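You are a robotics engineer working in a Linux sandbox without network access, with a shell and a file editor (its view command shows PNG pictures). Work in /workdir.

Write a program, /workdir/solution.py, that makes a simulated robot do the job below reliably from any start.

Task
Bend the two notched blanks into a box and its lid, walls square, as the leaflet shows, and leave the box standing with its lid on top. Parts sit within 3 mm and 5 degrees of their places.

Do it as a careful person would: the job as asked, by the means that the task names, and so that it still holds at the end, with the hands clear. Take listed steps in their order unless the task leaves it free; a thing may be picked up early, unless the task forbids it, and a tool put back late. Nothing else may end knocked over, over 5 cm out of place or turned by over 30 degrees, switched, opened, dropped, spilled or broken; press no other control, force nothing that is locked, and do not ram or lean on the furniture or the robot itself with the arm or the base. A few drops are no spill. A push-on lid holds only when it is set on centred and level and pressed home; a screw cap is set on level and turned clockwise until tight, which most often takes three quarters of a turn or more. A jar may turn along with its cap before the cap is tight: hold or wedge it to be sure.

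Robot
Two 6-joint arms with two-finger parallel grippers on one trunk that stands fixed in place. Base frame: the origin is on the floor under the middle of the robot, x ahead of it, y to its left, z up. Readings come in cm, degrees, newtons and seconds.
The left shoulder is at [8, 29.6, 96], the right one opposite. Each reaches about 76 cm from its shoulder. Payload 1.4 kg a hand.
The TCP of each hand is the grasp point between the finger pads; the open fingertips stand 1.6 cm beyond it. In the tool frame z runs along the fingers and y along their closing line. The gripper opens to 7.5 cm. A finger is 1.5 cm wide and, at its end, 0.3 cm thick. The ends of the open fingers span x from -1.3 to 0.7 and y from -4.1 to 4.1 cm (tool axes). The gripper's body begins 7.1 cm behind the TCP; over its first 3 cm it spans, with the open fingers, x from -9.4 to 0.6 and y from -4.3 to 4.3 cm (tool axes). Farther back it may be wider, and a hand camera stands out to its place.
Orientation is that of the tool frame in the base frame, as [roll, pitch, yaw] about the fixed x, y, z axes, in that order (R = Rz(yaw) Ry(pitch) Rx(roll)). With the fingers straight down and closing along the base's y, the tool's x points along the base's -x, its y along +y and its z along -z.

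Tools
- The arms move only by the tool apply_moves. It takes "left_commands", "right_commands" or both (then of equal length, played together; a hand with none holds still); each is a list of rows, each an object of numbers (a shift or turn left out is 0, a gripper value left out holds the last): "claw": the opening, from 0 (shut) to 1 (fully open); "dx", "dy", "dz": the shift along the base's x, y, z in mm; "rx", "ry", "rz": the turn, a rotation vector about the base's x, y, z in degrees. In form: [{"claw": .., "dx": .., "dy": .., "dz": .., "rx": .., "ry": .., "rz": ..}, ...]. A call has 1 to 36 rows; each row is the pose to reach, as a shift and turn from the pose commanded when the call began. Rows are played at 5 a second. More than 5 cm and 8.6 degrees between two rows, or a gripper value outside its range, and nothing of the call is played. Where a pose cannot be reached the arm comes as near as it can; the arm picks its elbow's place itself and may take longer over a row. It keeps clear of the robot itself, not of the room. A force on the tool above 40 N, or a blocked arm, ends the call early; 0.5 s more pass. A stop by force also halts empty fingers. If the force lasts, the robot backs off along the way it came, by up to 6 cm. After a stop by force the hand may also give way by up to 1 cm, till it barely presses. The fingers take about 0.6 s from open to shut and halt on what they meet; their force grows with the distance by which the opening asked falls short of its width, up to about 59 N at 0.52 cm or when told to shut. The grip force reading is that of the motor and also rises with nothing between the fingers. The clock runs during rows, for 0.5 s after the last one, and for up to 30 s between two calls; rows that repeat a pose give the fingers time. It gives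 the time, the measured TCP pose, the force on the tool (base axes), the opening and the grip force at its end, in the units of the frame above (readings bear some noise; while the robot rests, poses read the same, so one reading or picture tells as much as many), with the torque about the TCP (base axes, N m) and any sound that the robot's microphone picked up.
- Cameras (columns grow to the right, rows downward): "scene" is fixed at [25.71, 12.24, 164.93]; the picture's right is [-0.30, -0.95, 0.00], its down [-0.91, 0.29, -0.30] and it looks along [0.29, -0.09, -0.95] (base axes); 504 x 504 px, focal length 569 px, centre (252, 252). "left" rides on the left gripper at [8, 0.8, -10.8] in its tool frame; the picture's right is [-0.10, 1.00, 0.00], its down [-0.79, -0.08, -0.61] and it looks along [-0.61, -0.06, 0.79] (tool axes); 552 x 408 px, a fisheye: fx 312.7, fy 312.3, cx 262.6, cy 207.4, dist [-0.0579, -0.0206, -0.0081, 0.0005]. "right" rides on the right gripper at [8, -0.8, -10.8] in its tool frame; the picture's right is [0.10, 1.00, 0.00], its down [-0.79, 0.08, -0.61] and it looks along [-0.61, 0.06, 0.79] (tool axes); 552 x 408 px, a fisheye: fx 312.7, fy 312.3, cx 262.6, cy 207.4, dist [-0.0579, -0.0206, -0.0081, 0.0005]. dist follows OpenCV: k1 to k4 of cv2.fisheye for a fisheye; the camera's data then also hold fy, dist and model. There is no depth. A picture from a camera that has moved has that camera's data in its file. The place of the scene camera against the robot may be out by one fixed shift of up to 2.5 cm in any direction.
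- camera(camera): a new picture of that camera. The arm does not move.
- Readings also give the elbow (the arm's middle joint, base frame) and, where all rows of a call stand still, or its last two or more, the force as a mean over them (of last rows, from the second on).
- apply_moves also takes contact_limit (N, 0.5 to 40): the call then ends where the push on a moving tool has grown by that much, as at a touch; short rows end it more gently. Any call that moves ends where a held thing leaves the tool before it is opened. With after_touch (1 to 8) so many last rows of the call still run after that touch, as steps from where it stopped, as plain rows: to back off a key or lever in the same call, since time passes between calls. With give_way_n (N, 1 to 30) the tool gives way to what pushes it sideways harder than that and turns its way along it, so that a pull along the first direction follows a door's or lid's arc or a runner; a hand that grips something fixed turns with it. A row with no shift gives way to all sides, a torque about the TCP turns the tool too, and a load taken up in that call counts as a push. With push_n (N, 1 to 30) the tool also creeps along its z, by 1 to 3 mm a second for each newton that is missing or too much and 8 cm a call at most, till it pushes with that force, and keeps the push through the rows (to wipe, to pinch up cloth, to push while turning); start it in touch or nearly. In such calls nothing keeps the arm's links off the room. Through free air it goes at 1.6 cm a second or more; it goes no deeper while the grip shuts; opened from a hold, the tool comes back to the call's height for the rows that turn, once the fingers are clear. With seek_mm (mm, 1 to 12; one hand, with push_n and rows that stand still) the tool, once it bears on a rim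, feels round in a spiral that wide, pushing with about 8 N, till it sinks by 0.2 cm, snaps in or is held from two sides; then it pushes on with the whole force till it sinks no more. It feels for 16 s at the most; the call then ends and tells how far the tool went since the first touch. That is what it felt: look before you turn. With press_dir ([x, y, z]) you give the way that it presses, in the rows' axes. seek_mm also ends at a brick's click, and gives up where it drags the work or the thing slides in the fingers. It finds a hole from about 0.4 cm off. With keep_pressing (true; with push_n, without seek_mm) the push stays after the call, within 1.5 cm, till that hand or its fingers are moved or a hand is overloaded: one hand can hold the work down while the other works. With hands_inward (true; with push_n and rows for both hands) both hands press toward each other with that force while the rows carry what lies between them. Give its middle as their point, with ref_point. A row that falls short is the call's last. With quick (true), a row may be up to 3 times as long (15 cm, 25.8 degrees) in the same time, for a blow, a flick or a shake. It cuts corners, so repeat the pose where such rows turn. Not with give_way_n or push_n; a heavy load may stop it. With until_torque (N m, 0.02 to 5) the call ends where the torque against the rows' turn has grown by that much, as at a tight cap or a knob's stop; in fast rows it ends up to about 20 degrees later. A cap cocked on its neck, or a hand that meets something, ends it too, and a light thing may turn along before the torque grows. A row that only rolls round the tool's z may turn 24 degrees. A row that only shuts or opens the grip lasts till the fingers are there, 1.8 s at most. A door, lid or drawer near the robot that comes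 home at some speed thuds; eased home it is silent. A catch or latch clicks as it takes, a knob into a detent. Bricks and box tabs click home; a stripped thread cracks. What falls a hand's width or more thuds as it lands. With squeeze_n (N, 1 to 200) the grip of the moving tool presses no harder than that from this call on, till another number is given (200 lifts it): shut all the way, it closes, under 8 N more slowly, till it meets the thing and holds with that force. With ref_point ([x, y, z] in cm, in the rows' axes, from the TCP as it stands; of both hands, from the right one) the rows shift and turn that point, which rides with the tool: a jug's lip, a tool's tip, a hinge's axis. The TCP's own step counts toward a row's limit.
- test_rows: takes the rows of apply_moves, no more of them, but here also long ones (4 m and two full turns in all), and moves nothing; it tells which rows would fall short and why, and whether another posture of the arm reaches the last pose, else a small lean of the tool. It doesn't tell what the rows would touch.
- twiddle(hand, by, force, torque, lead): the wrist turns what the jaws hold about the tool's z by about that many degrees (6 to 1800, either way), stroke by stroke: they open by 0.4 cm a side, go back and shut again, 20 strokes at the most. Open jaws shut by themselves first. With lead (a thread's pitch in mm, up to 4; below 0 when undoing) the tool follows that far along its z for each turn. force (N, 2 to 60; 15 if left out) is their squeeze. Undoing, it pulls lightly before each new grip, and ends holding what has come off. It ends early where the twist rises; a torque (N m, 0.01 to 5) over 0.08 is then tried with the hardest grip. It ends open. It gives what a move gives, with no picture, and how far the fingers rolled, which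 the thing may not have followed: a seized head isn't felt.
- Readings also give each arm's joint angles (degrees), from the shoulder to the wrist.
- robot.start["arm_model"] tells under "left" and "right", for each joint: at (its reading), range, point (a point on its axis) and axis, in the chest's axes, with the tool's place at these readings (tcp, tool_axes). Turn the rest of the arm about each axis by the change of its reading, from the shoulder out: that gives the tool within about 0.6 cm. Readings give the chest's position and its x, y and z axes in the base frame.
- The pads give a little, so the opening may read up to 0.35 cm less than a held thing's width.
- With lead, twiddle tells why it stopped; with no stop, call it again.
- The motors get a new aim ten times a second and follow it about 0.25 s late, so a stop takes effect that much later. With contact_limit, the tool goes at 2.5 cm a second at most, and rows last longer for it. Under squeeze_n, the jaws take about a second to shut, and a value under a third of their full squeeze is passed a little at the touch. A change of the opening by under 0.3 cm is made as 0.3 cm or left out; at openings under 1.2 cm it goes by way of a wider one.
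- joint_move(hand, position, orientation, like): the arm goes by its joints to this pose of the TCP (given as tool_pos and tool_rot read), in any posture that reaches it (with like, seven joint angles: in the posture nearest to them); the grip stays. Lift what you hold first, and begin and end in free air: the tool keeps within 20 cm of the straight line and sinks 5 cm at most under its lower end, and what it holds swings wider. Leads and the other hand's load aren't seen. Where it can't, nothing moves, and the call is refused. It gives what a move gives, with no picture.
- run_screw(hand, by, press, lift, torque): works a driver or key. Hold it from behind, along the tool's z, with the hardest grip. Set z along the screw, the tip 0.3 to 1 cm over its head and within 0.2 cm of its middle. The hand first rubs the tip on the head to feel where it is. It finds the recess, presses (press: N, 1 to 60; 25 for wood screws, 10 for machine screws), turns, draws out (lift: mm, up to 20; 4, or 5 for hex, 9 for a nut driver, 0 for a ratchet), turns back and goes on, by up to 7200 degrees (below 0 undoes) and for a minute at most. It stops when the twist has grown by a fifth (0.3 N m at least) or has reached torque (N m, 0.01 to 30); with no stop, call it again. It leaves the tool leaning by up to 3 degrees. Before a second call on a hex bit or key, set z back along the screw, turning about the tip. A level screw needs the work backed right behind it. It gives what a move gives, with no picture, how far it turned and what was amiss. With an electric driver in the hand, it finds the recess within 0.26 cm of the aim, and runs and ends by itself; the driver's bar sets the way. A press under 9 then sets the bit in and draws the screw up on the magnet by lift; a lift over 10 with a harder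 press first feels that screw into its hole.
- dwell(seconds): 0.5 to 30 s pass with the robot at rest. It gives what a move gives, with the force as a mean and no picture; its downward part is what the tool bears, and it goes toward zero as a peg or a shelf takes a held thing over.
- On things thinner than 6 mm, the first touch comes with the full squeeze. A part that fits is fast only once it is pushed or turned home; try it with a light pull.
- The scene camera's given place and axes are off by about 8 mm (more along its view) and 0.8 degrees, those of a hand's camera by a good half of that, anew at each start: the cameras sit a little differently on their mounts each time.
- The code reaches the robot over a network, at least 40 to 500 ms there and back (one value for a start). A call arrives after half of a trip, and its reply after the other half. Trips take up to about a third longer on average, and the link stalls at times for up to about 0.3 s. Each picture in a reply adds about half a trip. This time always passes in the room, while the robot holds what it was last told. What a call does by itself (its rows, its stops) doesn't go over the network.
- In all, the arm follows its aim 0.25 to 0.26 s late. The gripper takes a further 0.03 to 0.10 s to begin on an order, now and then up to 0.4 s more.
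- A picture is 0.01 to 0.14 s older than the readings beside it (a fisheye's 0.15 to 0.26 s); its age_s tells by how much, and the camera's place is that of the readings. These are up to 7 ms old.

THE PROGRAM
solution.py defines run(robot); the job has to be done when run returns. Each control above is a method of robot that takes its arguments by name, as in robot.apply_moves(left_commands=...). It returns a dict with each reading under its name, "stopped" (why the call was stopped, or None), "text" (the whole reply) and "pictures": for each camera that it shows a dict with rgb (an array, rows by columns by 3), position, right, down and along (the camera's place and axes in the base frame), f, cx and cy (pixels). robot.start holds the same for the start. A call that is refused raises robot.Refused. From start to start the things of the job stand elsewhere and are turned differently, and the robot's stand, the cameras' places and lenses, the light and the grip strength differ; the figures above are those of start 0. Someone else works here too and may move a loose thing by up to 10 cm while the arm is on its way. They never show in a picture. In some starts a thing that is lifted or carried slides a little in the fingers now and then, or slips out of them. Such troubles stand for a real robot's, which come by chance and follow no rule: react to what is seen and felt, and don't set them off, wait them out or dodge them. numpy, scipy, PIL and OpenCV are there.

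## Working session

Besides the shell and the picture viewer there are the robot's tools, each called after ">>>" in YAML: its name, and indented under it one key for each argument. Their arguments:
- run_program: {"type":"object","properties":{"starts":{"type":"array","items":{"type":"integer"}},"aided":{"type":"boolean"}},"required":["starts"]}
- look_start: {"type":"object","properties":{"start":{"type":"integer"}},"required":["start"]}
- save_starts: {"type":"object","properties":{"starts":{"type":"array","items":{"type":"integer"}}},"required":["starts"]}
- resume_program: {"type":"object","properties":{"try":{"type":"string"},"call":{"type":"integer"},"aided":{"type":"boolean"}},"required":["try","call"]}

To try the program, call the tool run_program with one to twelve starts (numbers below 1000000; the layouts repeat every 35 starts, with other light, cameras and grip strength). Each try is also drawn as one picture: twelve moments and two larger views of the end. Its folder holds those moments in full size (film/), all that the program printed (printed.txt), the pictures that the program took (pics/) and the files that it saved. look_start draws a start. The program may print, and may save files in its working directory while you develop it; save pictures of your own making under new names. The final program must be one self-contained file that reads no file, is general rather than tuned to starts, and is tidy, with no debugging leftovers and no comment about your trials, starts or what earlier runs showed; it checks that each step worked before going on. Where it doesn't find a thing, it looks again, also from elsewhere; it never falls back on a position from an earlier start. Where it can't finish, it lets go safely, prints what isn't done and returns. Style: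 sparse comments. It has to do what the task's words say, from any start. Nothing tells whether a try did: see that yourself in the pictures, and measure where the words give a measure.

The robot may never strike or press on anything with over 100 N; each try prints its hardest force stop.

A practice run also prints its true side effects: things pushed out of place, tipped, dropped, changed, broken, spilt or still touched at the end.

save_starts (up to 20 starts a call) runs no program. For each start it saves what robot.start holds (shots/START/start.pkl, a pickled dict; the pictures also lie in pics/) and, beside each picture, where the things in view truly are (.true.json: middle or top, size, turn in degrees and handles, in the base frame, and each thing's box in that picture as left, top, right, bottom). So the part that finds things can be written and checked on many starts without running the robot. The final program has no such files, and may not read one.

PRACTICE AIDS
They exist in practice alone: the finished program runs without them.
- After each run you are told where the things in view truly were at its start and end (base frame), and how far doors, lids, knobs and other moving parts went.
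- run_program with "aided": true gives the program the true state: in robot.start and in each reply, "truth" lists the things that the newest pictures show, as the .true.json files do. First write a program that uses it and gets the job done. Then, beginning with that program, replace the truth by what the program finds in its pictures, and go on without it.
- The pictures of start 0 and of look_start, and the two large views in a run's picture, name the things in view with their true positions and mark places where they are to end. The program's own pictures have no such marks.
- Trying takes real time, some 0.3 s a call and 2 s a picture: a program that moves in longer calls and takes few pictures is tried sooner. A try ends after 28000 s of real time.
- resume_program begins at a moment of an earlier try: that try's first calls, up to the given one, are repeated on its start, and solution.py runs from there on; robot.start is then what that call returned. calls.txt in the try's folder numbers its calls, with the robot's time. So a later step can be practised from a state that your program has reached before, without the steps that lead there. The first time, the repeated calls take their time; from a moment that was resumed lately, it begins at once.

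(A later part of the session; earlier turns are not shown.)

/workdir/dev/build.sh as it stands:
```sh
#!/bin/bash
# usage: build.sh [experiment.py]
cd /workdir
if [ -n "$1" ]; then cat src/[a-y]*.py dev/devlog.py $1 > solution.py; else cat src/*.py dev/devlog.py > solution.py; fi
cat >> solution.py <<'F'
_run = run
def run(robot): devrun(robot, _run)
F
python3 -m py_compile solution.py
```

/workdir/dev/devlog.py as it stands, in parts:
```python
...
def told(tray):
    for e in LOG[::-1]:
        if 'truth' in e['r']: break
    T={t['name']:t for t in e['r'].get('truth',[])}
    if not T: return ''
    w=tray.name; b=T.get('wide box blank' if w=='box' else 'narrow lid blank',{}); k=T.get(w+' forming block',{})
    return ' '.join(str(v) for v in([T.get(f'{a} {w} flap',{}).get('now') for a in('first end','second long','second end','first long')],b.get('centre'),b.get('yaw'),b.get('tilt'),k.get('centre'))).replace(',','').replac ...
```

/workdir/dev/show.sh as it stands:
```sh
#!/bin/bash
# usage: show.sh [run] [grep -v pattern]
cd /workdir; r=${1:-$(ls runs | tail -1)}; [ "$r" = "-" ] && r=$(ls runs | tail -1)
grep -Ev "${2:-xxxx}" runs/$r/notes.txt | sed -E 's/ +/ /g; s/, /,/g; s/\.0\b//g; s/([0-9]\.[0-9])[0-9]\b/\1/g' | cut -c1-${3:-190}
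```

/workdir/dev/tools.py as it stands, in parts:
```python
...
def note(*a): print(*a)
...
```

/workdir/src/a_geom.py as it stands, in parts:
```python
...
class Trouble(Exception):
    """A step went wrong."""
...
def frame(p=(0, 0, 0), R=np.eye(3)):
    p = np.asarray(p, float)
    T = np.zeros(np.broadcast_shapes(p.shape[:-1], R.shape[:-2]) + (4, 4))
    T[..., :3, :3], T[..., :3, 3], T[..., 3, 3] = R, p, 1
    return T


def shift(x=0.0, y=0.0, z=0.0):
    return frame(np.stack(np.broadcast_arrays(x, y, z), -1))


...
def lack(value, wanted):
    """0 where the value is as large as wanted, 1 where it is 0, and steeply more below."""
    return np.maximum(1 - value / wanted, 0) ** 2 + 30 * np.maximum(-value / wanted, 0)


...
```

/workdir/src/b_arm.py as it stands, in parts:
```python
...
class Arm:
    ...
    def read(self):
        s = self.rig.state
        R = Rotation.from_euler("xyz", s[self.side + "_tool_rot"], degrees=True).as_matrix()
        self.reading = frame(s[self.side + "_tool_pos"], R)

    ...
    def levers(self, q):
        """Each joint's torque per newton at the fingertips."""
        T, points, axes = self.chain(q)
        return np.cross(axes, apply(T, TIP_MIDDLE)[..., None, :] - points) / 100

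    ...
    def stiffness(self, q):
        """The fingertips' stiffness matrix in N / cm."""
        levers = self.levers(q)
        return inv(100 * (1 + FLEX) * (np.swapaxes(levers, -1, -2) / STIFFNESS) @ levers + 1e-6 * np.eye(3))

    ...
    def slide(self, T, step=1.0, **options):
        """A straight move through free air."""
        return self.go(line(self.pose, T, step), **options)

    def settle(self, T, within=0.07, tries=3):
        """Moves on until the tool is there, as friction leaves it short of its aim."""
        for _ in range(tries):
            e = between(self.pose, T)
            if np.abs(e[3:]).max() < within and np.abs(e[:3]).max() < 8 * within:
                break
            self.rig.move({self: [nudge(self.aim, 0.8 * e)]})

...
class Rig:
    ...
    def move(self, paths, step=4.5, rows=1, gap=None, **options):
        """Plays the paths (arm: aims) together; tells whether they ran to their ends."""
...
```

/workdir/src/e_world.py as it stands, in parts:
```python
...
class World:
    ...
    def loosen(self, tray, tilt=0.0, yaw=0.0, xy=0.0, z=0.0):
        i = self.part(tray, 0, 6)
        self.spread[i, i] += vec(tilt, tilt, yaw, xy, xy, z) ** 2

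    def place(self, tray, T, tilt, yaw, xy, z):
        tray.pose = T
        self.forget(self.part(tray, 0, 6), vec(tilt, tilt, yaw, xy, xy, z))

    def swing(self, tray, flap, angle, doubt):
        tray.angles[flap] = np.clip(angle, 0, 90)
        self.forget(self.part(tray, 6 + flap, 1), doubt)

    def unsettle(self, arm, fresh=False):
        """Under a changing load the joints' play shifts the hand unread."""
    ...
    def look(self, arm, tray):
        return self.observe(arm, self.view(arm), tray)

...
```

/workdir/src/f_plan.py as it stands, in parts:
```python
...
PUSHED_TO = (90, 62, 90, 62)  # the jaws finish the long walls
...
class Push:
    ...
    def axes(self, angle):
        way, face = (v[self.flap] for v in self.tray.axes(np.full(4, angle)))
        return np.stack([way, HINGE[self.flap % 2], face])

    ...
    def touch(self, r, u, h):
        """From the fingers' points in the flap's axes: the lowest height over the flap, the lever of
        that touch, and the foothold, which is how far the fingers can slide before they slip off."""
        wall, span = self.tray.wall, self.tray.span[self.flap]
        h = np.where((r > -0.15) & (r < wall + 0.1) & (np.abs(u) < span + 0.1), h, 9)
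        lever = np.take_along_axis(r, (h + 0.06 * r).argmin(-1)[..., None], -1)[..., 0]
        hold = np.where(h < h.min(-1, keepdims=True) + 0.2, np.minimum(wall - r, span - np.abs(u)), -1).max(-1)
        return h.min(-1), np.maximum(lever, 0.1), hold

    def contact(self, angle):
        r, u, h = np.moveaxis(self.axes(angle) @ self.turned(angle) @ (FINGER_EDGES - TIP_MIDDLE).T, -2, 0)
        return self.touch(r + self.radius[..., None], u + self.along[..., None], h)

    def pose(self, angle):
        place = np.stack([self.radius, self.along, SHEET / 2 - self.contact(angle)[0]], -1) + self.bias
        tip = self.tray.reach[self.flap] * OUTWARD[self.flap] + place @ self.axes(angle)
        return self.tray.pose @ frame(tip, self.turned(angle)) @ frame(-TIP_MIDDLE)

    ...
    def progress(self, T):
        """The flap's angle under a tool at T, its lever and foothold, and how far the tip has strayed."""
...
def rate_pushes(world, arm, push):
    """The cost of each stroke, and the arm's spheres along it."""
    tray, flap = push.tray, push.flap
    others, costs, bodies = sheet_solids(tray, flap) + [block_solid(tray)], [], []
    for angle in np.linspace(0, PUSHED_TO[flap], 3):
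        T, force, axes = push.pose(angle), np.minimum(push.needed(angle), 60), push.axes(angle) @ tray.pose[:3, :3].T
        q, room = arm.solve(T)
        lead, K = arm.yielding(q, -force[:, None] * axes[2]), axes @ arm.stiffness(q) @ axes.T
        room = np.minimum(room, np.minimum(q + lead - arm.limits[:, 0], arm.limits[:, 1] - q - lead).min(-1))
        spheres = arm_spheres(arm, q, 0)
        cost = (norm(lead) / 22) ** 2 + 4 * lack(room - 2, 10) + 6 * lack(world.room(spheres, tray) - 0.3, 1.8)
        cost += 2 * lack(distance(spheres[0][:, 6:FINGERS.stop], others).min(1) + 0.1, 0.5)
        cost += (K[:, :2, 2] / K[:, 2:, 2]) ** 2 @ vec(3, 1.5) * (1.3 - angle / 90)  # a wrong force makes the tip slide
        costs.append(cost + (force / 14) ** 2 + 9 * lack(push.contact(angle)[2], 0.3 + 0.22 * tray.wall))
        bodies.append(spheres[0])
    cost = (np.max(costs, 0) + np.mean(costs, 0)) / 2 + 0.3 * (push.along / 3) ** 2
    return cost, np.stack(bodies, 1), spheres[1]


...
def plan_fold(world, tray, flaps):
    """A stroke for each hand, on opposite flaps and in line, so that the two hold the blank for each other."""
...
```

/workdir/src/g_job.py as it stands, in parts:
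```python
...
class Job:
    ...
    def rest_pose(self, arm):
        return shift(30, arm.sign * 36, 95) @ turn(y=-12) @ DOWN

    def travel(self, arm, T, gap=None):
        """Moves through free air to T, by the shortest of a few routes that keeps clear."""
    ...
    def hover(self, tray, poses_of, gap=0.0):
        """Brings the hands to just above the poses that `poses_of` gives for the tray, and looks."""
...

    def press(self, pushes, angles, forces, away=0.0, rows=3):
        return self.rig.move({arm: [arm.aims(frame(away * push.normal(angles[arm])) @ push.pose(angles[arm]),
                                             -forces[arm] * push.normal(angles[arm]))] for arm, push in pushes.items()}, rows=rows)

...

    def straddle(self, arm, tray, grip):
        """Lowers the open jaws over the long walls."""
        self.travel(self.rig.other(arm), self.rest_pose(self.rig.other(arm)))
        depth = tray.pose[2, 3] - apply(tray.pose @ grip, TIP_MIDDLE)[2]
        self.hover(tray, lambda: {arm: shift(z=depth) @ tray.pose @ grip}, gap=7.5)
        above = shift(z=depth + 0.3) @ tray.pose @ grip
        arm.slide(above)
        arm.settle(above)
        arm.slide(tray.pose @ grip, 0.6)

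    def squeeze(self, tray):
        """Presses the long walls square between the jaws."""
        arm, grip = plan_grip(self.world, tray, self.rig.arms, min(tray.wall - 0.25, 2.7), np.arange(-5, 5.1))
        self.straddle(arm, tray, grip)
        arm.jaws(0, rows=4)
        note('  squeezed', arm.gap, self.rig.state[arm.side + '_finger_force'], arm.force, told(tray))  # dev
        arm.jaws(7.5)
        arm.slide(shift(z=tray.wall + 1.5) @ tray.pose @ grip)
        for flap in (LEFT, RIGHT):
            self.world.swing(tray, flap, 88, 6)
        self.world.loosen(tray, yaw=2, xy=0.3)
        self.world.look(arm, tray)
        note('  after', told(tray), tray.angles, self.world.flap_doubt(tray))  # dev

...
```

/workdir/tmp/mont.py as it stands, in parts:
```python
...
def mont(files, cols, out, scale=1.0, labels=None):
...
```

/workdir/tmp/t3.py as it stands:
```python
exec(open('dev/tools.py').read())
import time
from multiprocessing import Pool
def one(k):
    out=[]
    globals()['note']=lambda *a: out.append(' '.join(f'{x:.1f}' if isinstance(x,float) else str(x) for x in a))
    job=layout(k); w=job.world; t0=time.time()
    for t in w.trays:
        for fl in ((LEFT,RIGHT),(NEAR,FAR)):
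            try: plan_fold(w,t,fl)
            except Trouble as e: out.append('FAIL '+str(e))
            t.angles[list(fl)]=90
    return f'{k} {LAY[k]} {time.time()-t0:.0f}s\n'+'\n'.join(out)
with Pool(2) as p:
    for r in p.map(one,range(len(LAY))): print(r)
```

```bash
cd /workdir && grep -n "def \|^class " src/f_plan.py && grep -n "effort\|stiffness" src/*.py; OMP_NUM_THREADS=1 timeout 500 python3 tmp/t3.py 2>&1 | sed -E 's/ +/ /g; s/, /,/g; s/\.0\b//g; s/plan //' | awk 'NR<=30 || /FAIL|Error/' | cut -c1-170
```

```text
11:class Push:
15:    def __init__(self, tray, flap, form):
20:    def axes(self, angle):
24:    def turned(self, angle):
27:    def touch(self, r, u, h):
36:    def contact(self, angle):
40:    def pose(self, angle):
45:    def normal(self, angle):
48:    def needed(self, angle):
51:    def progress(self, T):
62:def rate_pushes(world, arm, push):
81:def plan_pushes(world, arm, tray, flap):
101:def plan_fold(world, tray, flaps):
121:def rate_poses(world, arm, T, gap, touched=None):
127:def plan_grip(world, tray, arms, depth, places):
src/b_arm.py:102:    def stiffness(self, q):
src/b_arm.py:103:        """The fingertips' stiffness matrix in N / cm."""
src/f_plan.py:69:        lead, K = arm.yielding(q, -force[:, None] * axes[2]), axes @ arm.stiffness(q) @ axes.T
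src/g_job.py:142:                force[arm], felt[arm] = min(-arm.effort() @ normal, 34), arm.force @ normal
0 ((47.7,13.7,18),(46.8,-4.9,2)) 16s
box [1.6 2.1 3. ] 1 [-2.9,-9.6,-24.4,0.8,2.9,0] N 17/16 h 1/1 3 [8.3,-24.2,-21.8,0.4,2.9,0] N 17/18 h 1.1/1
box [2.8 0.6 5.2] 0 [-38.7,2.1,-88.9,0.1,2.6,0.8] N 8/17 h 1.2/1.1 2 [11.3,-7.1,85.4,0.5,2.7,0.8] N 7/7 h 1.1/1.2
lid [5.1 4.6 3.1] 1 [-17.8,-13,-8.5,0.2,1.8,0] N 25/29 h 0.6/0.7 3 [22.5,-6.3,22.5,0.5,1.7,0] N 24/28 h 0.4/0.7
lid [1.3 5. 3.2] 2 [1.5,-18.4,-88.6,0.4,1.7,-1.9] N 11/13 h 0.7/0.9 0 [41.9,-9.3,82.3,0.1,1.7,-1.9] N 14/17 h 0.7/0.4
1 ((45.3,11.1,1),(51.1,-10,30)) 14s
box [1.6 2. 2.7] 1 [-6.9,-8.5,-29.1,0.7,2.8,0] N 17/17 h 1.1/1.1 3 [13.5,-3.7,-33.5,0.3,3,0] N 15/18 h 1/1.1
box [2.6 0.6 4.2] 0 [-44.3,-1.3,-92.4,0,2.8,0.8] N 7/11 h 1/0.9 2 [13.2,-8.8,103.3,0.5,2.9,0.8] N 6/7 h 1.1/1.1
lid [5.3 5.6 6.7] 1 [-21.9,-11.8,-6,0.5,1.8,2.2] N 24/29 h 0.5/0.6 3 [14.6,-17.8,-47.5,0.1,2.2,2.2] N 26/28 h 0.5/0.6
lid [4.7 1.7 2.8] 0 [-30.7,-28.3,-89.2,0.1,1.7,1.9] N 13/19 h 0.6/1.9 2 [4.6,-4.4,-84.5,0.5,1.7,1.9] N 11/13 h 0.7/0.8
2 ((36.3,7.1,14),(37.3,-13,-11)) 19s
box [1.5 1.9 3.1] 1 [-8.1,-5.3,-23.3,0.8,2.8,0] N 15/17 h 1.1/1.1 3 [14.6,-3.4,-10.6,0.5,2.9,0] N 17/19 h 1/1
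box [2.3 0.6 4.1] 0 [-1,-2.2,-108.5,0,2.8,-0.8] N 7/14 h 1/2.6 2 [4.7,-8.8,85.7,0.5,2.6,-0.8] N 7/7 h 1.1/1.3
lid [5.2 4.6 3.2] 1 [0.3,-10.1,29.4,0.1,2.1,0] N 25/26 h 0.5/0.8 3 [22.5,-6.3,22.5,0.5,1.7,0] N 24/28 h 0.4/0.7
lid [1.3 4.4 5.8] 2 [1.5,-18.4,-88.6,0.4,1.7,-1.9] N 11/13 h 0.7/0.9 0 [29.9,4.4,-93.8,0.1,1.3,-1.9] N 14/14 h 0.7/1.3
3 ((44.8,20.7,-18),(45.1,-0.2,-38)) 19s
box [1.6 2.1 2.8] 1 [-3,-9.1,-25,0.8,3,0] N 16/16 h 0.9/0.9 3 [10.3,-23.6,-17.3,0.5,2.9,0] N 17/19 h 1.1/1.1
box [0.9 2.7 8.5] 2 [-12,-4.7,67.1,0.6,2.6,-0.8] N 7/8 h 1.3/1.4 0 [48.7,-9.1,-1.3,0.2,2.7,-0.8] N 9/11 h 1.4/1.5
lid [5.3 4.4 2.9] 1 [-18.3,-28,19.5,0.3,1.9,0] N 27/30 h 0.7/0.7 3 [1.3,-11.5,23.8,0.9,1.7,0] N 29/29 h 0.8/0.8
lid [1.5 1.5 9. ] 2 [24.8,-4.6,87.7,0.5,1.6,0] N 11/12 h 0.8/0.7 0 [24.2,15.1,94.3,0.1,1.5,0] N 12/12 h 0.9/1.2
4 ((49.8,15.5,7),(48.3,2.9,2)) 13s
box [1.6 2.6 3.3] 1 [-2.9,-9.6,-24.4,0.8,2.9,0] N 17/16 h 1/1 3 [5.6,-33.2,-22.3,-0,3,0] N 17/16 h 1/1
box [2. 0.7 5.5] 0 [-44.2,-17.5,15.7,-0,3.3,0] N 7/11 h 0.9/1.1 2 [23.3,-7.5,104.2,0.5,2.8,0] N 7/7 h 1.1/1.1
lid [5.2 4.6 4. ] 1 [-0.3,-9.7,43.5,-0.1,2.2,0] N 25/24 h 0.5/0.9 3 [22.5,-6.3,22.5,0.5,1.7,0] N 24/28 h 0.4/0.7
lid [1.5 4.2 2.6] 2 [0.4,-14.4,-102.2,0.3,1.8,-1.9] N 10/13 h 0.7/0.9 0 [44.3,-16.2,-14.7,0.1,1.8,-1.9] N 17/18 h 1/0.6
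5 ((48,10.5,-5),(52.3,-5.2,10)) 16s
box [1.5 2. 3.1] 1 [-9,-5.5,-22.7,0.7,2.8,0] N 15/17 h 1.1/1.1 3 [12.2,-18,-6.2,0.4,2.8,0] N 17/18 h 1/1
box [2. 0.6 4.4] 0 [-41.9,-21.8,4.9,0.2,3.3,0] N 7/13 h 0.9/1.2 2 [21.2,-2.4,99.6,0.5,2.8,0] N 7/7 h 1.1/1.1
lid [5. 4.9 4.5] 1 [-19.2,-13.2,-13.4,0.2,1.7,0] N 25/29 h 0.6/0.7 3 [19.4,-12,3.8,0.5,1.7,0] N 26/31 h 0.6/0.7
lid [1.9 5.7 2.9] 2 [-21.4,-0.4,-155.9,0.3,1.8,-1.9] N 14/13 h 1/0.9 0 [35.8,-21.1,86,-0.1,1.6,-1.9] N 14/17 h 0.6/1.6
```

```bash
cd /workdir && cat > dev/ed.py <<'E'
def sub(f,a,b):
    f='/workdir/src/'+f; s=open(f).read(); assert s.count(a)==1,(f,a,s.count(a)); open(f,'w').write(s.replace(a,b))
def cut(f,a,b,new):
    f='/workdir/src/'+f; s=open(f).read(); i=s.index(a); j=s.index(b,i) if b else len(s); open(f,'w').write(s[:i]+new+s[j:])
E
python3 - <<'E'
exec(open('/workdir/dev/ed.py').read())
sub('f_plan.py','(h + 0.06 * r).argmin','(h + 0.09 * r).argmin')
sub('f_plan.py','''        costs.append(cost + (force / 14) ** 2 + 9 * lack(push.contact(angle)[2], 0.3 + 0.22 * tray.wall))
''','''        _, lever, hold = push.contact(angle)
        costs.append(cost + (force / 17) ** 2 + 0.7 * np.minimum(tray.wall / lever, 6) ** 2 + 12 * lack(hold, 0.35 + 0.2 * tray.wall))
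''')
cut('g_job.py','    def press(self','    def straddle','''    def press(self, pushes, angles, forces=None, away=0.0, rows=3):
        """Aims each fingertip at its flap's angle, with a force that leans a little toward the hinge."""
        aims = {}
        for arm, push in pushes.items():
            force = -forces[arm] * push.normal(angles[arm] + 5) if forces else None
            aims[arm] = [arm.aims(frame(away * push.normal(angles[arm])) @ push.pose(angles[arm]), force)]
        return self.rig.move(aims, rows=rows)

    def follow(self, tray, pushes):
        """Looks while the hands press, and tells how each one touches its flap."""
        world = self.world
        world.loosen(tray, yaw=0.5, xy=0.1)
        for arm, push in pushes.items():
            world.swing(tray, push.flap, push.progress(arm.pose).angle, 8)
            world.unsettle(arm)
        for arm in pushes:
            world.look(arm, tray)
        touches = {arm: push.progress(arm.pose) for arm, push in pushes.items()}
        for arm, t in touches.items(): note('   ', arm.side[0], 'at', float(t.angle), 'r', float(t.lever), 'hold', float(t.hold), t.stray[:2].round(1), 'F', (pushes[arm].axes(t.angle) @ (arm.force @ tray.pose[:3, :3])).round(), '|', told(tray) if arm is self.right else tray.angles.round())  # dev
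        return touches

    def stroke(self, tray, pushes):
        """Bends two flaps on in steps, as long as both fingertips stay in place. Tells whether they got there."""
        angle = {arm: tray.angles[push.flap] for arm, push in pushes.items()}
        force = {arm: 0.6 * push.needed(angle[arm]) for arm, push in pushes.items()}
        goal, end, torques, done = dict(angle), PUSHED_TO[pushes[self.left].flap], [], False
        for arm, push in pushes.items():
            start = frame(0.4 * push.normal(angle[arm])) @ push.pose(angle[arm])
            arm.slide(start)
            arm.settle(start)
        self.press(pushes, angle, away=-0.25)
        for step in range(20):
            if not self.press(pushes, goal, force, rows=3 if step else 5):
                break
            touches, strayed = self.follow(tray, pushes), False
            for arm, push in pushes.items():
                touch, normal = touches[arm], push.normal(touches[arm].angle)
                felt, needed = arm.force @ normal, 100 * tray.torque[push.flap] / touch.lever
                if step and angle[arm] + 4 < touch.angle < 75:
                    torques.append(felt * touch.lever / 100)
                    tray.torque[push.flap % 2::2] = np.median(torques + [tray.torque[push.flap]])
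                if touch.hold < 0.22 or needed > min(1.5 * push.needed(touch.angle), 36) or felt > 35:
                    strayed, push.bias = True, np.clip(push.bias - 0.7 * touch.stray, -1, 1)
                lag = np.radians(goal[arm] - touch.angle) * touch.lever * (normal @ arm.stiffness(arm.joints) @ normal)
                force[arm] += min(np.clip(0.5 * lag, -3, 3) if step else 0.15 * needed, max(1.5 * needed + 2, 0) - felt, 33 - felt)
                angle[arm] = touch.angle
            done = min(angle.values()) > min(end - 6, 74)
            if done or strayed:
                break
            goal = {arm: max(min(min(angle.values()) + 14, end + 2), angle[arm]) for arm in pushes}
        if done and end == 90:
            angle, done = self.press_home(tray, pushes, {arm: touch.lever for arm, touch in touches.items()})
        self.press(pushes, angle, rows=5)
        self.press(pushes, angle, away=0.7)
        self.rig.move({arm: [shift(z=0.8 * tray.wall) @ arm.aim] for arm in pushes})
        for arm, push in pushes.items():
            self.world.swing(tray, push.flap, angle[arm], 1.5 if done and end == 90 else 6)
            self.world.unsettle(arm, fresh=True)
        self.world.loosen(tray, yaw=2, xy=0.4)
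        return done

    def press_home(self, tray, pushes, levers):
        """Presses both end walls against the block with more than the force that bends them."""
        needed = max(100 * tray.torque[push.flap] / levers[arm] for arm, push in pushes.items())
        force, home = dict.fromkeys(pushes, needed + 3), dict.fromkeys(pushes, 90)
        for _ in range(4):
            self.press(pushes, home, force, rows=4)
            touches = self.follow(tray, pushes)
            short = {arm: 100 * tray.torque[push.flap] / touches[arm].lever * 1.15 + 2 - arm.force @ push.normal(90) for arm, push in pushes.items()}
            if max(short.values()) < 0 or max(short.values()) > 12 or min(touch.hold for touch in touches.values()) < 0.1:
                break
            force = {arm: force[arm] + np.clip(max(short.values()) + 1, 0, 4) for arm in pushes}
        angle = {arm: touch.angle for arm, touch in touches.items()}
        done = max(short.values()) < 1 and min(angle.values()) > 80
        return home if done else angle, done

    def fold(self, tray, flaps):
        pushes = plan_fold(self.world, tray, flaps)
        for arm in pushes:
            self.travel(arm, self.rest_pose(arm))
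        for _ in range(6):
            self.hover(tray, lambda: {arm: push.pose(tray.angles[push.flap]) for arm, push in pushes.items()})
            done = self.stroke(tray, pushes)
            note('  bent', done, told(tray), tray.angles, tray.torque, [p.bias for p in pushes.values()])  # dev
            if done:
                return
        raise Trouble(f"the walls of the {tray.name} did not bend")

''')
sub('g_job.py','self.world.swing(tray, flap, 88, 6)','self.world.swing(tray, flap, 90, 1)')
E
dev/build.sh
```

```text
(no output)
```

>>> run_program:
  starts: [14]
  aided: true

```text
start 14: the program ran to its end; ended at 459 s after 304 calls; force stops 1, the hardest at 49 N; side effects: none; picture: runs/018_start14/film.png
truly, at the start (base frame, cm): wide box blank middle [47.8, 14.6, 80.4], turned -32.0 degrees; narrow lid blank middle [45.9, -8.8, 79.0], turned 33.0 degrees; second end box flap middle [40.4, 19.3, 80.4], turned to 0.0 degrees (shut 0.0, open 90.0); first long box flap middle [45.5, 10.8, 80.4], turned to 0.0 degrees (shut 0.0, open 90.0); square steel offcut middle [41.6, -49.7, 76.2], turned 174.0 degrees; square steel offcut middle [41.3, -52.2, 76.1], turned 104.0 degrees; box forming block middle [47.8, 14.6, 78.2], turned -32.0 degrees; second long box flap middle [50.2, 18.4, 80.4], turned to 0.0 degrees (shut 0.0, open 90.0); square steel offcut middle [41.5, -55.4, 76.3], turned 118.0 degrees; square steel offcut middle [44.7, -51.1, 76.2], turned 148.0 degrees; square steel offcut middle [47.9, -49.0, 76.3], turned 160.0 degrees; square steel offcut middle [40.5, -59.7, 76.1], turned 143.0 degrees; square steel offcut middle [46.5, -53.5, 76.0], turned 111.0 degrees; square steel offcut middle [44.8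, -59.1, 76.3], turned 154.0 degrees; square steel offcut middle [49.7, -50.8, 76.2], turned 137.0 degrees; first end box flap middle [55.3, 9.9, 80.4], turned to 0.0 degrees (shut 0.0, open 90.0)
truly, at the end (base frame, cm): wide box blank middle [47.8, 14.6, 80.5], turned -32.0 degrees; narrow lid blank middle [46.4, -8.7, 79.2], turned 34.0 degrees; first end lid flap middle [52.4, -4.6, 78.3], turned to 92.8 degrees (shut 0.0, open 90.0); second end lid flap middle [40.4, -12.7, 78.0], turned to 89.5 degrees (shut 0.0, open 90.0); second long lid flap middle [44.8, -6.2, 78.1], turned to 88.9 degrees (shut 0.0, open 90.0); lid forming block middle [46.4, -8.6, 77.5], turned 34.0 degrees; first long lid flap middle [48.1, -11.1, 78.1], turned to 89.0 degrees (shut 0.0, open 90.0); first end box flap middle [53.7, 10.9, 78.7], turned to 90.5 degrees (shut 0.0, open 90.0); first long box flap middle [46.4, 12.3, 78.7], turned to 90.1 degrees (shut 0.0, open 90.0); box forming block middle [47.8, 14.6, 78.2], turned -32.0 degrees; small tapping hammer middle [48.6, -22.7, 76.9], turned -170.0 degrees; second long box flap middle [49.3, 16.9, 78.6], turned to 89.3 degrees (shut 0.0, open 90.0); timber baulk middle [73.4, -2.8, 80.5], turned 92.0 degrees; tin box leaflet middle [73.8, 5.2, 99.0], turned -88.0 degrees; square steel offcut middle [41.6, -49.7, 76.2], turned 174.0 degrees; square steel offcut middle [47.9, -49.0, 76.3], turned 160.0 degrees
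truly, parts that move: second end box flap turns from 0 (shut) to 90 (open) degrees: 0 at the start, 0 to 91 on the way, 91 at the end; first long box flap turns from 0 (shut) to 90 (open) degrees: 0 at the start, 0 to 90.1 on the way, 90.1 at the end; second long box flap turns from 0 (shut) to 90 (open) degrees: 0 at the start, 0 to 89.3 on the way, 89.3 at the end; first end box flap turns from 0 (shut) to 90 (open) degrees: 0 at the start, 0 to 91.6 on the way, 90.5 at the end; second end lid flap turns from 0 (shut) to 90 (open) degrees: 0 at the start, 0 to 89.5 on the way, 89.5 at the end; first long lid flap turns from 0 (shut) to 90 (open) degrees: 0 at the start, 0 to 89 on the way, 89 at the end; second long lid flap turns from 0 (shut) to 90 (open) degrees: 0 at the start, 0 to 88.9 on the way, 88.9 at the end; first end lid flap turns from 0 (shut) to 90 (open) degrees: 0 at the start, 0 to 92.8 on the way, 92.8 at the end
```

```bash
cd /workdir && dev/show.sh 018_start14 "see" 150
```

```text
[6] mount [-0.3 0.3 0.2 0.6 -0.3 0.8] [-0.4 0.3 0.2 0.6 -0.3 0.8]
[6] mount [-0.0 0.0 -0.0 0.1 0.3 0.2 ] [-0.0 0.0 -0.0 0.2 0.3 0.2]
[9] baulk 0.7 63.7 2.0
[12] box [48.2 14.2 80.7] -32.2
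[12] plan box [2.7 2.8 3.8] 1 [-8.9,-0.9,129.7,0.2,3.2,0] N 14/18 h 0.9/1 3 [13.5,-15.4,-18.4,0.3,2.9,0] N 17/18 h 1/1
[34] l at 0.3 r 3.6 hold 0.8 [ 0.1 -0. ] F [ 2. -2. 10.] | [-0. 0. -0. 1.]
[34] r at 0.8 r 2.9 hold 1.0 [-0.1 0. ] F [-1. -1. 10.] | [0 0.1 0 0.1] [47.8 14.6 80.4] -32 180 [47.8 14.6 78.2]
[37] l at 10.1 r 2.7 hold 0.9 [0.1 0. ] F [ 0. 1. 13.] | [-0. 10. -0. 10.]
[37] r at 10.2 r 2.9 hold 1.0 [-0.1 -0. ] F [ 1. -0. 16.] | [0 10.3 0 9.1] [47.9 14.6 80.4] -32 180 [47.8 14.6 78.2]
[40] l at 16.6 r 2.6 hold 0.9 [0. 0.] F [ 2. 3. 16.] | [-0. 17. -0. 21.]
[40] r at 19.9 r 2.9 hold 1.0 [-0. 0.] F [ 1. -0. 16.] | [0 17 0 22.9] [47.9 14.6 80.4] -32 180 [47.8 14.6 78.2]
[43] l at 26.1 r 2.7 hold 0.8 [ 0.1 -0. ] F [ 0. 2. 17.] | [-0. 26. -0. 33.]
[43] r at 32.9 r 2.5 hold 1.0 [-0.1 0. ] F [-1. -1. 17.] | [0 25.3 0 34.2] [47.9 14.6 80.4] -32 180 [47.8 14.6 78.2]
[46] l at 35.4 r 2.7 hold 0.9 [ 0. -0.] F [ 1. 1. 17.] | [-0. 36. -0. 40.]
[46] r at 39.8 r 2.5 hold 1.0 [-0.1 0. ] F [-1. -1. 16.] | [0 36.2 0 40.4] [47.9 14.6 80.4] -32 180 [47.8 14.6 78.2]
[49] l at 46.7 r 2.6 hold 0.9 [-0. -0.] F [-1. 2. 17.] | [-0. 47. -0. 47.]
[49] r at 46.9 r 2.5 hold 1.0 [-0.1 0. ] F [-0. -0. 17.] | [0 47.7 0 47.7] [47.9 14.6 80.4] -32 180 [47.8 14.6 78.2]
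[52] l at 59.0 r 2.6 hold 1.0 [-0. -0.] F [-1. 2. 16.] | [-0. 60. -0. 58.]
[52] r at 58.3 r 2.5 hold 1.0 [-0.2 0. ] F [ 0. -0. 18.] | [0 59.6 0 59.5] [47.9 14.6 80.4] -32 180 [47.8 14.6 78.2]
[55] bent True [-0.0 59.0 -0.0 58.3] [0.1 0.4 0.1 0.4] [array([0.,0.,0.]),array([0.,0.,0.])]
[55] grip box left 0.0 0.0 -5 0
[64] squeezed 5.4 53.6 [-3.2 1.3 10.6] [0 89.3 0 90.1] [47.9 14.6 80.4] -33 180 [47.8 14.6 78.2]
[67] after [-0.0 90. -0.0 90. ] [0.0 1. 0.0 1. ]
[67] plan box [1.9 2.9 5.4] 2 [16.6,4.1,87,0.7,2.7,-0.8] N 7/7 h 1/1.1 0 [41,-4.8,15.6,0.2,3,-0.8] N 7/6 h 1/1.4
[85] l at 1.5 r 2.5 hold 1.0 [-0. 0.2] F [ 2. -0. 4.] | [-0. 90. 4. 89.]
[85] r at 0.2 r 2.7 hold 0.9 [ 0.1 -0.1] F [2. 3. 6.] | [0.8 89.3 3.6 90.1] [47.9 14.6 80.4] -32 180 [47.8 14.6 78.2]
[88] l at 12.9 r 2.5 hold 1.0 [-0. 0.1] F [-1. 0. 6.] | [10. 90. 15. 89.]
[88] r at 10.0 r 2.6 hold 0.9 [ 0. -0.1] F [-1. -4. 7.] | [11 89.3 16.4 90.1] [47.9 14.6 80.4] -32 180 [47.8 14.6 78.2]
[91] l at 25.2 r 2.5 hold 1.0 [-0. 0.1] F [-2. -0. 5.] | [21. 90. 28. 89.]
[91] r at 21.5 r 2.6 hold 1.1 [-0.1 -0.2] F [-0. -1. 7.] | [24.4 89.3 29.1 90.1] [47.9 14.6 80.4] -32 180 [47.8 14.6 78.2]
[94] l at 36.9 r 2.5 hold 1.0 [-0.1 0.2] F [-1. -0. 5.] | [18. 90. 39. 90.]
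[94] r at 36.1 r 2.6 hold 1.1 [-0.1 -0.1] F [-1. -3. 6.] | [39.5 89.3 39.6 90.1] [47.9 14.6 80.4] -32 180 [47.8 14.6 78.2]
[97] l at 50.2 r 2.5 hold 1.0 [-0.1 0.2] F [-1. -0. 5.] | [53. 90. 52. 90.]
[97] r at 52.3 r 2.9 hold 0.9 [ 0. -0.1] F [-1. -2. 5.] | [54.3 89.3 52.1 90.1] [47.9 14.6 80.4] -32 180 [47.8 14.6 78.2]
[100] l at 63.0 r 2.5 hold 1.1 [-0.1 0.2] F [-2. -0. 6.] | [68. 90. 64. 90.]
[100] r at 67.7 r 3.3 hold 0.7 [ 0.3 -0.1] F [0. 0. 6.] | [69.2 89.3 64.5 90.1] [47.9 14.6 80.4] -32 180 [47.8 14.6 78.2]
[103] l at 78.7 r 2.6 hold 1.1 [-0. 0.3] F [-2. -0. 7.] | [90. 90. 78. 90.]
[103] r at 78.0 r 3.1 hold 1.0 [ 0.4 -0. ] F [-0. -1. 5.] | [79.7 89.3 78.5 90.1] [47.9 14.6 80.4] -32 180 [47.8 14.6 78.2]
[106] l at 89.5 r 2.6 hold 1.1 [-0. 0.2] F [-1. 0. 9.] | [90. 90. 89. 90.]
[106] r at 90.7 r 0.1 hold 1.1 [ 0.4 -0.2] F [ 1. -2. 7.] | [91.6 89.3 90 90.1] [47.9 14.5 80.5] -32 180 [47.8 14.6 78.2]
[109] bent False [91.5 89.3 90 90.1] [47.9 14.5 80.5] -32 180 [47.8 14.6 78.2] [90. 90. 89.5 89.6 ] [0.1 0.4 0.1 0.4] [array([0.,0.,0.]),array([0.,0.,
[123] l at 89.1 r 2.8 hold 0.9 [0.1 0.1] F [-1. 0. 3.] | [90. 90. 89. 90.]
[123] r at 90.2 r 0.1 hold 1.2 [ 0.1 -0.2] F [1. 2. 3.] | [91.5 89.3 90 90.1] [47.9 14.5 80.5] -32 180 [47.8 14.6 78.2]
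[124] !! left hand out of reach,approached as far as the arm can row 2 (row 2: joint 4 at its end (1 is at the shoulder); short by 1.7 cm and 6 degree
[126] l at -32.5 r 3.4 hold 0.0 [-1.7 -0.8] F [ 2. -1. 3.] | [ 91. 90. -22. 90.]
[126] r at 90.7 r 0.1 hold -1.0 [-4.1 -3.3] F [-1. -5. 4.] | [90.3 89.3 90 90.1] [47.8 14.6 80.5] -32 180 [47.8 14.6 78.2]
[127] STOPPED stopped in row 8 (right hand): the force on the tool passed its limit at 49 N (the readings are from after the stop); the commanded pose
[129] !! left hand out of reach,approached as far as the arm can row 1 (row 1: joint 4 at its end (1 is at the shoulder); short by 1.6 cm and 0 degree
[129] bent False [90.3 89.3 90 90.1] [47.8 14.6 80.4] -32 180 [47.8 14.6 78.2] [90. 90.2 0. 89.5] [0.1 0.4 0.1 0.4] [array([0.,0.,0.]),array([-0.0,0.1
[147] l at 4.2 r 2.1 hold 1.4 [-0.5 0.3] F [ 2. -0. 0.] | [90. 90. 3. 90.]
[147] r at 89.0 r 2.7 hold 1.5 [-0.1 0.1] F [1. 3. 4.] | [90.3 89.3 90 90.1] [47.8 14.6 80.4] -32 180 [47.8 14.6 78.2]
[150] l at 26.9 r 1.9 hold 1.5 [-0.7 0.1] F [-1. 0. -2.] | [90. 90. 27. 90.]
[150] r at 89.3 r 2.7 hold 1.5 [-0.1 0.1] F [ 1. -0. 3.] | [90.2 89.3 90 90.1] [47.8 14.6 80.5] -32 180 [47.8 14.6 78.2]
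[153] bent False [90.2 89.3 90 90.1] [47.8 14.6 80.4] -32 180 [47.8 14.6 78.2] [89.3 90.2 26.9 89.5] [0.0 0.4 0.0 0.4] [array([ 0.4,-0.0,0. ]),array([
[167] l at 30.2 r 2.5 hold 1.0 [-0. 0.] F [ 1. -0. -1.] | [90. 90. 29. 90.]
[167] r at 88.9 r 2.5 hold 1.7 [-0.4 0.2] F [0. 2. 2.] | [90.2 89.3 90 90.1] [47.8 14.6 80.4] -32 180 [47.8 14.6 78.2]
[170] l at 53.7 r 2.5 hold 1.1 [-0.1 0.3] F [-0. 0. -2.] | [90. 90. 68. 90.]
[170] r at 88.8 r 2.5 hold 1.7 [-0.4 0.2] F [-0. -4. -1.] | [90.2 89.3 90 90.1] [47.8 14.6 80.4] -32 180 [47.8 14.6 78.2]
[173] bent False [90.2 89.3 90 90.1] [47.8 14.6 80.4] -32 180 [47.8 14.6 78.2] [88.8 90.1 53.7 89.5] [0. 0.4 0. 0.4] [array([ 0.5,-0.2,0. ]),array([-0
[188] l at 62.0 r 3.2 hold 0.3 [ 0.6 -0.4] F [-0. 0. -1.] | [90. 90. 88. 90.]
[188] r at 87.0 r 2.7 hold 1.5 [-0.1 0.2] F [ 0. -2. -1.] | [90.2 89.3 90 90.1] [47.8 14.6 80.4] -32 180 [47.8 14.6 78.2]
[191] l at 78.6 r 3.2 hold 0.5 [ 0.6 -0.1] F [-2. 0. 0.] | [90. 90. 89. 90.]
[191] r at 85.5 r 2.5 hold 1.7 [-0.4 0.3] F [-0. -2. -1.] | [90.2 89.3 90 90.1] [47.8 14.6 80.4] -32 180 [47.8 14.6 78.2]
[194] l at 89.0 r 3.3 hold 0.4 [ 0.7 -0.1] F [-2. -0. 3.] | [90. 90. 89. 90.]
[194] r at 89.2 r 2.5 hold 1.6 [-0.4 0.1] F [-1. -5. -1.] | [90.2 89.3 90 90.1] [47.9 14.6 80.5] -32 180 [47.8 14.6 78.2]
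[197] l at 88.4 r 3.3 hold 0.4 [ 0.6 -0.2] F [-2. 1. 7.] | [90. 90. 88. 90.]
[197] r at 89.6 r 2.6 hold 1.5 [-0.2 0.1] F [0. 2. 8.] | [90.5 89.3 91 90.1] [47.8 14.6 80.5] -32 179 [47.8 14.6 78.2]
[200] bent True [90.5 89.3 91 90.1] [47.8 14.6 80.5] -32 179 [47.8 14.6 78.2] [90. 90.1 90. 89.5] [0. 0.4 0. 0.4] [array([ 0.5,-0.2,0. ]),array([-0.0,
[200] lid [46.5 -8.8 78.9] 33.0
[200] plan lid [5.2 4.4 3.2] 1 [-16.1,-31.7,21.3,0.3,1.9,0] N 28/31 h 0.7/0.7 3 [3,-11.9,20.9,0.7,1.7,0] N 29/29 h 0.8/0.8
[222] l at 0.5 r 1.8 hold 0.7 [ 0. -0.3] F [ 0. 0. 17.] | [-0. 1. -0. 1.]
[222] r at 2.0 r 1.8 hold 0.6 [0.1 0. ] F [ 0. -1. 15.] | [0 0.1 0 0.1] [45.9 -8.8 79] 33 180 [45.9 -8.8 77.5]
[225] l at 1.0 r 1.8 hold 0.6 [ 0. -0.3] F [10. 2. 26.] | [-0. 2. -0. 3.]
[225] r at 3.3 r 1.8 hold 0.3 [0.1 0. ] F [ 5. -0. 23.] | [0 0.4 0 1.3] [45.9 -8.9 79] 33 180 [45.9 -8.8 77.5]
[228] l at 4.5 r 1.8 hold 0.7 [ 0. -0.2] F [ 8. 1. 28.] | [-0. 6. -0. 16.]
[228] r at 15.7 r 1.8 hold 0.6 [0.1 0. ] F [ 1. -1. 25.] | [0 5.3 0 14.3] [46 -8.9 79] 33 180 [45.9 -8.8 77.5]
[231] l at 19.1 r 1.8 hold 0.7 [-0. -0.2] F [ 2. 1. 28.] | [-0. 20. -0. 18.]
[231] r at 20.1 r 1.8 hold 0.6 [0.1 0. ] F [-0. -0. 24.] | [0 22.2 0 16.3] [46 -8.9 79] 33 180 [45.9 -8.8 77.5]
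[234] l at 35.3 r 1.4 hold 0.7 [-0.1 -0.2] F [ 0. 1. 31.] | [-0. 38. -0. 26.]
[234] r at 28.1 r 1.8 hold 0.6 [0.1 0. ] F [ 2. 1. 24.] | [0 41.1 0 24.5] [46 -8.9 79] 33 180 [45.9 -8.8 77.5]
[237] l at 38.4 r 1.4 hold 0.7 [-0.1 -0.2] F [ 3. 2. 30.] | [-0. 41. -0. 29.]
[237] r at 48.6 r 1.7 hold 0.7 [ 0. -0.] F [-3. 0. 25.] | [0 45.2 0 36.1] [46 -8.9 79] 33 180 [45.9 -8.8 77.5]
[240] l at 48.0 r 1.4 hold 0.7 [-0.1 -0.2] F [ 3. 2. 32.] | [-0. 51. -0. 27.]
[240] r at 48.8 r 1.9 hold 0.5 [ 0.2 -0. ] F [ 0. 0. 24.] | [0 54 0 36.7] [46 -8.9 79] 33 180 [45.9 -8.8 77.5]
[243] l at 57.5 r 1.4 hold 0.8 [-0.2 -0.1] F [ 3. 1. 31.] | [-0. 61. -0. 40.]
[243] r at 43.3 r 1.7 hold 0.6 [0.1 0. ] F [ 8. -0. 24.] | [0 63.9 0 39.6] [46 -8.9 79] 33 180 [45.9 -8.8 77.5]
[246] l at 61.2 r 1.4 hold 0.8 [-0.2 -0.2] F [ 2. 1. 32.] | [-0. 64. -0. 65.]
[246] r at 67.3 r 1.8 hold 0.6 [0.1 0. ] F [-1. -1. 26.] | [0 65.9 0 61.4] [46 -8.9 79] 33 180 [45.9 -8.8 77.5]
[249] bent True [-0.1 61.2 -0.0 67.3 ] [0.2 0.4 0.2 0.4] [array([0.,0.,0.]),array([0.,0.,0.])]
[249] grip lid right 0.1 0.0 -5 0
[257] squeezed 5.8 54.6 [1.3 0.8 1.8] [0 88.9 0 88.9] [46 -8.8 79.1] 33 180 [45.9 -8.8 77.5]
[260] after [-0.1 90. -0.0 90. ] [0.0 1. 0.0 1. ]
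[260] plan lid [2.8 2.5 6.9] 0 [-35.9,-2.8,-31.8,0.2,1.9,1] N 13/11 h 0.8/1.3 2 [12.8,-8.9,91.2,0.5,1.7,1] N 11/12 h 0.7/0.8
[274] l at -0.1 r 1.6 hold 0.7 [ 0.1 -0.1] F [-1. 1. 8.] | [-1. 89. -0. 89.]
[274] r at 1.3 r 1.8 hold 0.8 [-0.1 -0.1] F [-2. -0. 4.] | [0.1 88.9 0 89] [46 -8.8 79] 33 180 [45.9 -8.8 77.5]
[277] l at 2.1 r 1.6 hold 0.7 [ 0.1 -0.1] F [ 2. 3. 12.] | [ 1. 88. 3. 89.]
[277] r at 4.1 r 1.7 hold 0.8 [-0.1 -0.1] F [ 2. 1. 11.] | [1.2 88.9 3.5 89] [46 -8.8 79] 33 180 [45.9 -8.8 77.5]
[280] l at 12.9 r 1.6 hold 0.7 [-0. -0.] F [ 2. -0. 13.] | [16. 88. 11. 89.]
[280] r at 11.2 r 1.4 hold 0.8 [-0.1 -0.2] F [ 1. 0. 12.] | [15 88.9 13.6 89] [46 -8.8 79] 33 180 [45.9 -8.8 77.5]
[283] l at 23.8 r 1.6 hold 0.8 [-0.1 0. ] F [-1. 2. 13.] | [27. 88. 26. 89.]
[283] r at 27.4 r 1.4 hold 0.7 [-0.1 -0.2] F [-1. -0. 12.] | [27.4 88.9 27.5 89] [46 -8.8 79] 33 180 [45.9 -8.8 77.5]
[286] l at 35.1 r 1.7 hold 0.7 [-0.1 -0.1] F [-1. 2. 12.] | [39. 88. 31. 89.]
[286] r at 32.5 r 1.4 hold 0.7 [-0.1 -0.2] F [ 2. 1. 11.] | [39.8 88.9 33.6 89] [46 -8.8 79] 33 180 [45.9 -8.8 77.5]
[289] l at 56.1 r 1.8 hold 0.5 [0.2 0.4] F [-1. 1. 10.] | [60. 88. 40. 89.]
[289] r at 40.9 r 1.4 hold 0.7 [-0.1 -0.2] F [ 2. 1. 13.] | [61.3 88.9 42.8 89] [46 -8.8 79] 33 180 [45.9 -8.8 77.5]
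[292] l at 73.4 r 2.1 hold 0.4 [0.6 0.7] F [1. 2. 6.] | [50. 88. 53. 89.]
[292] r at 54.6 r 1.4 hold 0.7 [-0.1 -0.2] F [ 2. 0. 14.] | [73.9 88.9 54.5 89] [46 -8.8 79] 33 180 [45.9 -8.8 77.5]
[295] l at 72.3 r 2.2 hold 0.3 [0.7 0.7] F [2. 0. 8.] | [54. 88. 73. 89.]
[295] r at 74.6 r 1.2 hold 1.1 [-0.4 -0.2] F [-1. 0. 16.] | [74.1 88.9 73.8 89] [46 -8.8 79.1] 33 179 [45.9 -8.8 77.5]
[298] l at 85.8 r 2.0 hold 0.7 [0.7 0.6] F [ 2. -0. 10.] | [51. 88. 89. 89.]
[298] r at 90.8 r 1.2 hold 1.1 [-0.4 -0.3] F [-3. 0. 14.] | [88.9 88.9 89.5 89] [46.3 -8.7 79.2] 34 179 [46.2 -8.7 77.5]
[301] l at 89.6 r 2.2 hold 0.6 [0.7 0.7] F [ 1. -2. 20.] | [88. 88. 89. 89.]
[301] r at 90.1 r 1.3 hold 1.0 [-0.3 -0.3] F [-6. 0. 25.] | [92.7 88.9 89.5 89] [46.4 -8.7 79.2] 34 179 [46.4 -8.6 77.5]
[304] bent True [92.8 88.9 89.5 89] [46.4 -8.7 79.2] 34 179 [46.4 -8.6 77.5] [90. 87.9 90. 88.7] [0.1 0.4 0.1 0.4] [array([0.,0.,0.]),array([0.,0.,0.]
```

View /workdir/runs/018_start14/film.png

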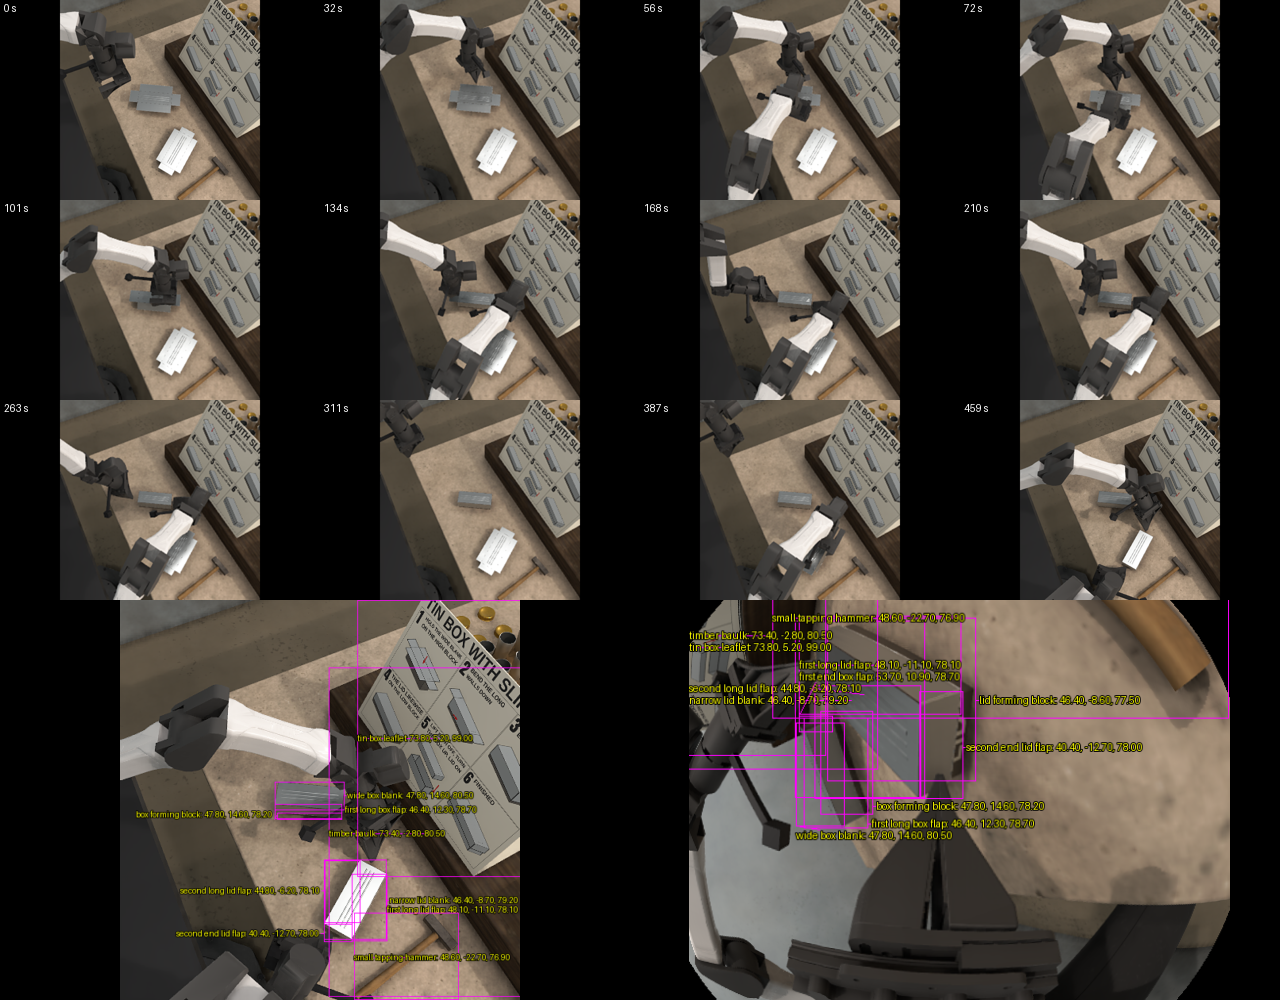

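```bash
cd /workdir && ls shots | tr '\n' ' '; ls -la --time-style=full-iso runs/018_start14 | head; cat tmp/mont.py; python3 - <<'E'
exec(open('dev/tools.py').read())
ims=[cv2.imread(glob.glob(f'shots/{k}/pics/*scene.png')[0]) for k in (0,2,5,9,10,11,16,17)]
mont(ims,4,'tmp/m.png',0.8,[str(k) for k in (0,2,5,9,10,11,16,17)])
E
```

```text
0 1 10 11 12 13 14 15 16 17 18 19 2 3 35 36 37 38 39 4 40 41 42 43 44 45 46 47 48 49 5 50 51 52 53 54 6 7 8 9 total 3556
drwxr-xr-x  4 agent agent    4096 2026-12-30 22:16:03.163014248 +0000 .
drwxr-xr-x 29 agent agent    4096 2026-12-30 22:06:37.722993582 +0000 ..
-rw-r--r--  1 agent agent    6509 1970-01-01 00:00:00.000000000 +0000 calls.txt
drwxr-xr-x  2 agent agent    4096 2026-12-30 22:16:03.131014247 +0000 film
-rw-r--r--  1 agent agent 1237619 1970-01-01 00:00:00.000000000 +0000 film.png
-rw-r--r--  1 agent agent 2273630 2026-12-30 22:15:48.471013711 +0000 log.pkl
-rw-r--r--  1 agent agent   25160 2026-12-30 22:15:48.481354609 +0000 notes.txt
drwxr-xr-x  2 agent agent   12288 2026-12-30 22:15:42.368614423 +0000 pics
-rw-r--r--  1 agent agent       0 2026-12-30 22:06:38.098749894 +0000 printed.txt
import sys, cv2, numpy as np
def mont(files, cols, out, scale=1.0, labels=None):
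    ims=[cv2.imread(f) if isinstance(f,str) else f for f in files]
    h=max(i.shape[0] for i in ims); w=max(i.shape[1] for i in ims)
    rows=(len(ims)+cols-1)//cols
    M=np.zeros((rows*h,cols*w,3),np.uint8)
    for k,i in enumerate(ims):
        i=i.copy()
        if labels: cv2.putText(i,str(labels[k]),(5,20),0,0.7,(0,0,255),2)
        M[k//cols*h:k//cols*h+i.shape[0],k%cols*w:k%cols*w+i.shape[1]]=i
    if scale!=1: M=cv2.resize(M,None,fx=scale,fy=scale,interpolation=cv2.INTER_AREA if scale<1 else cv2.INTER_CUBIC)
    cv2.imwrite(out,M)
if __name__=='__main__':
    mont(sys.argv[4:],int(sys.argv[2]),sys.argv[1],float(sys.argv[3]),[f.split('/')[-1][:-4] for f in sys.argv[4:]])
```

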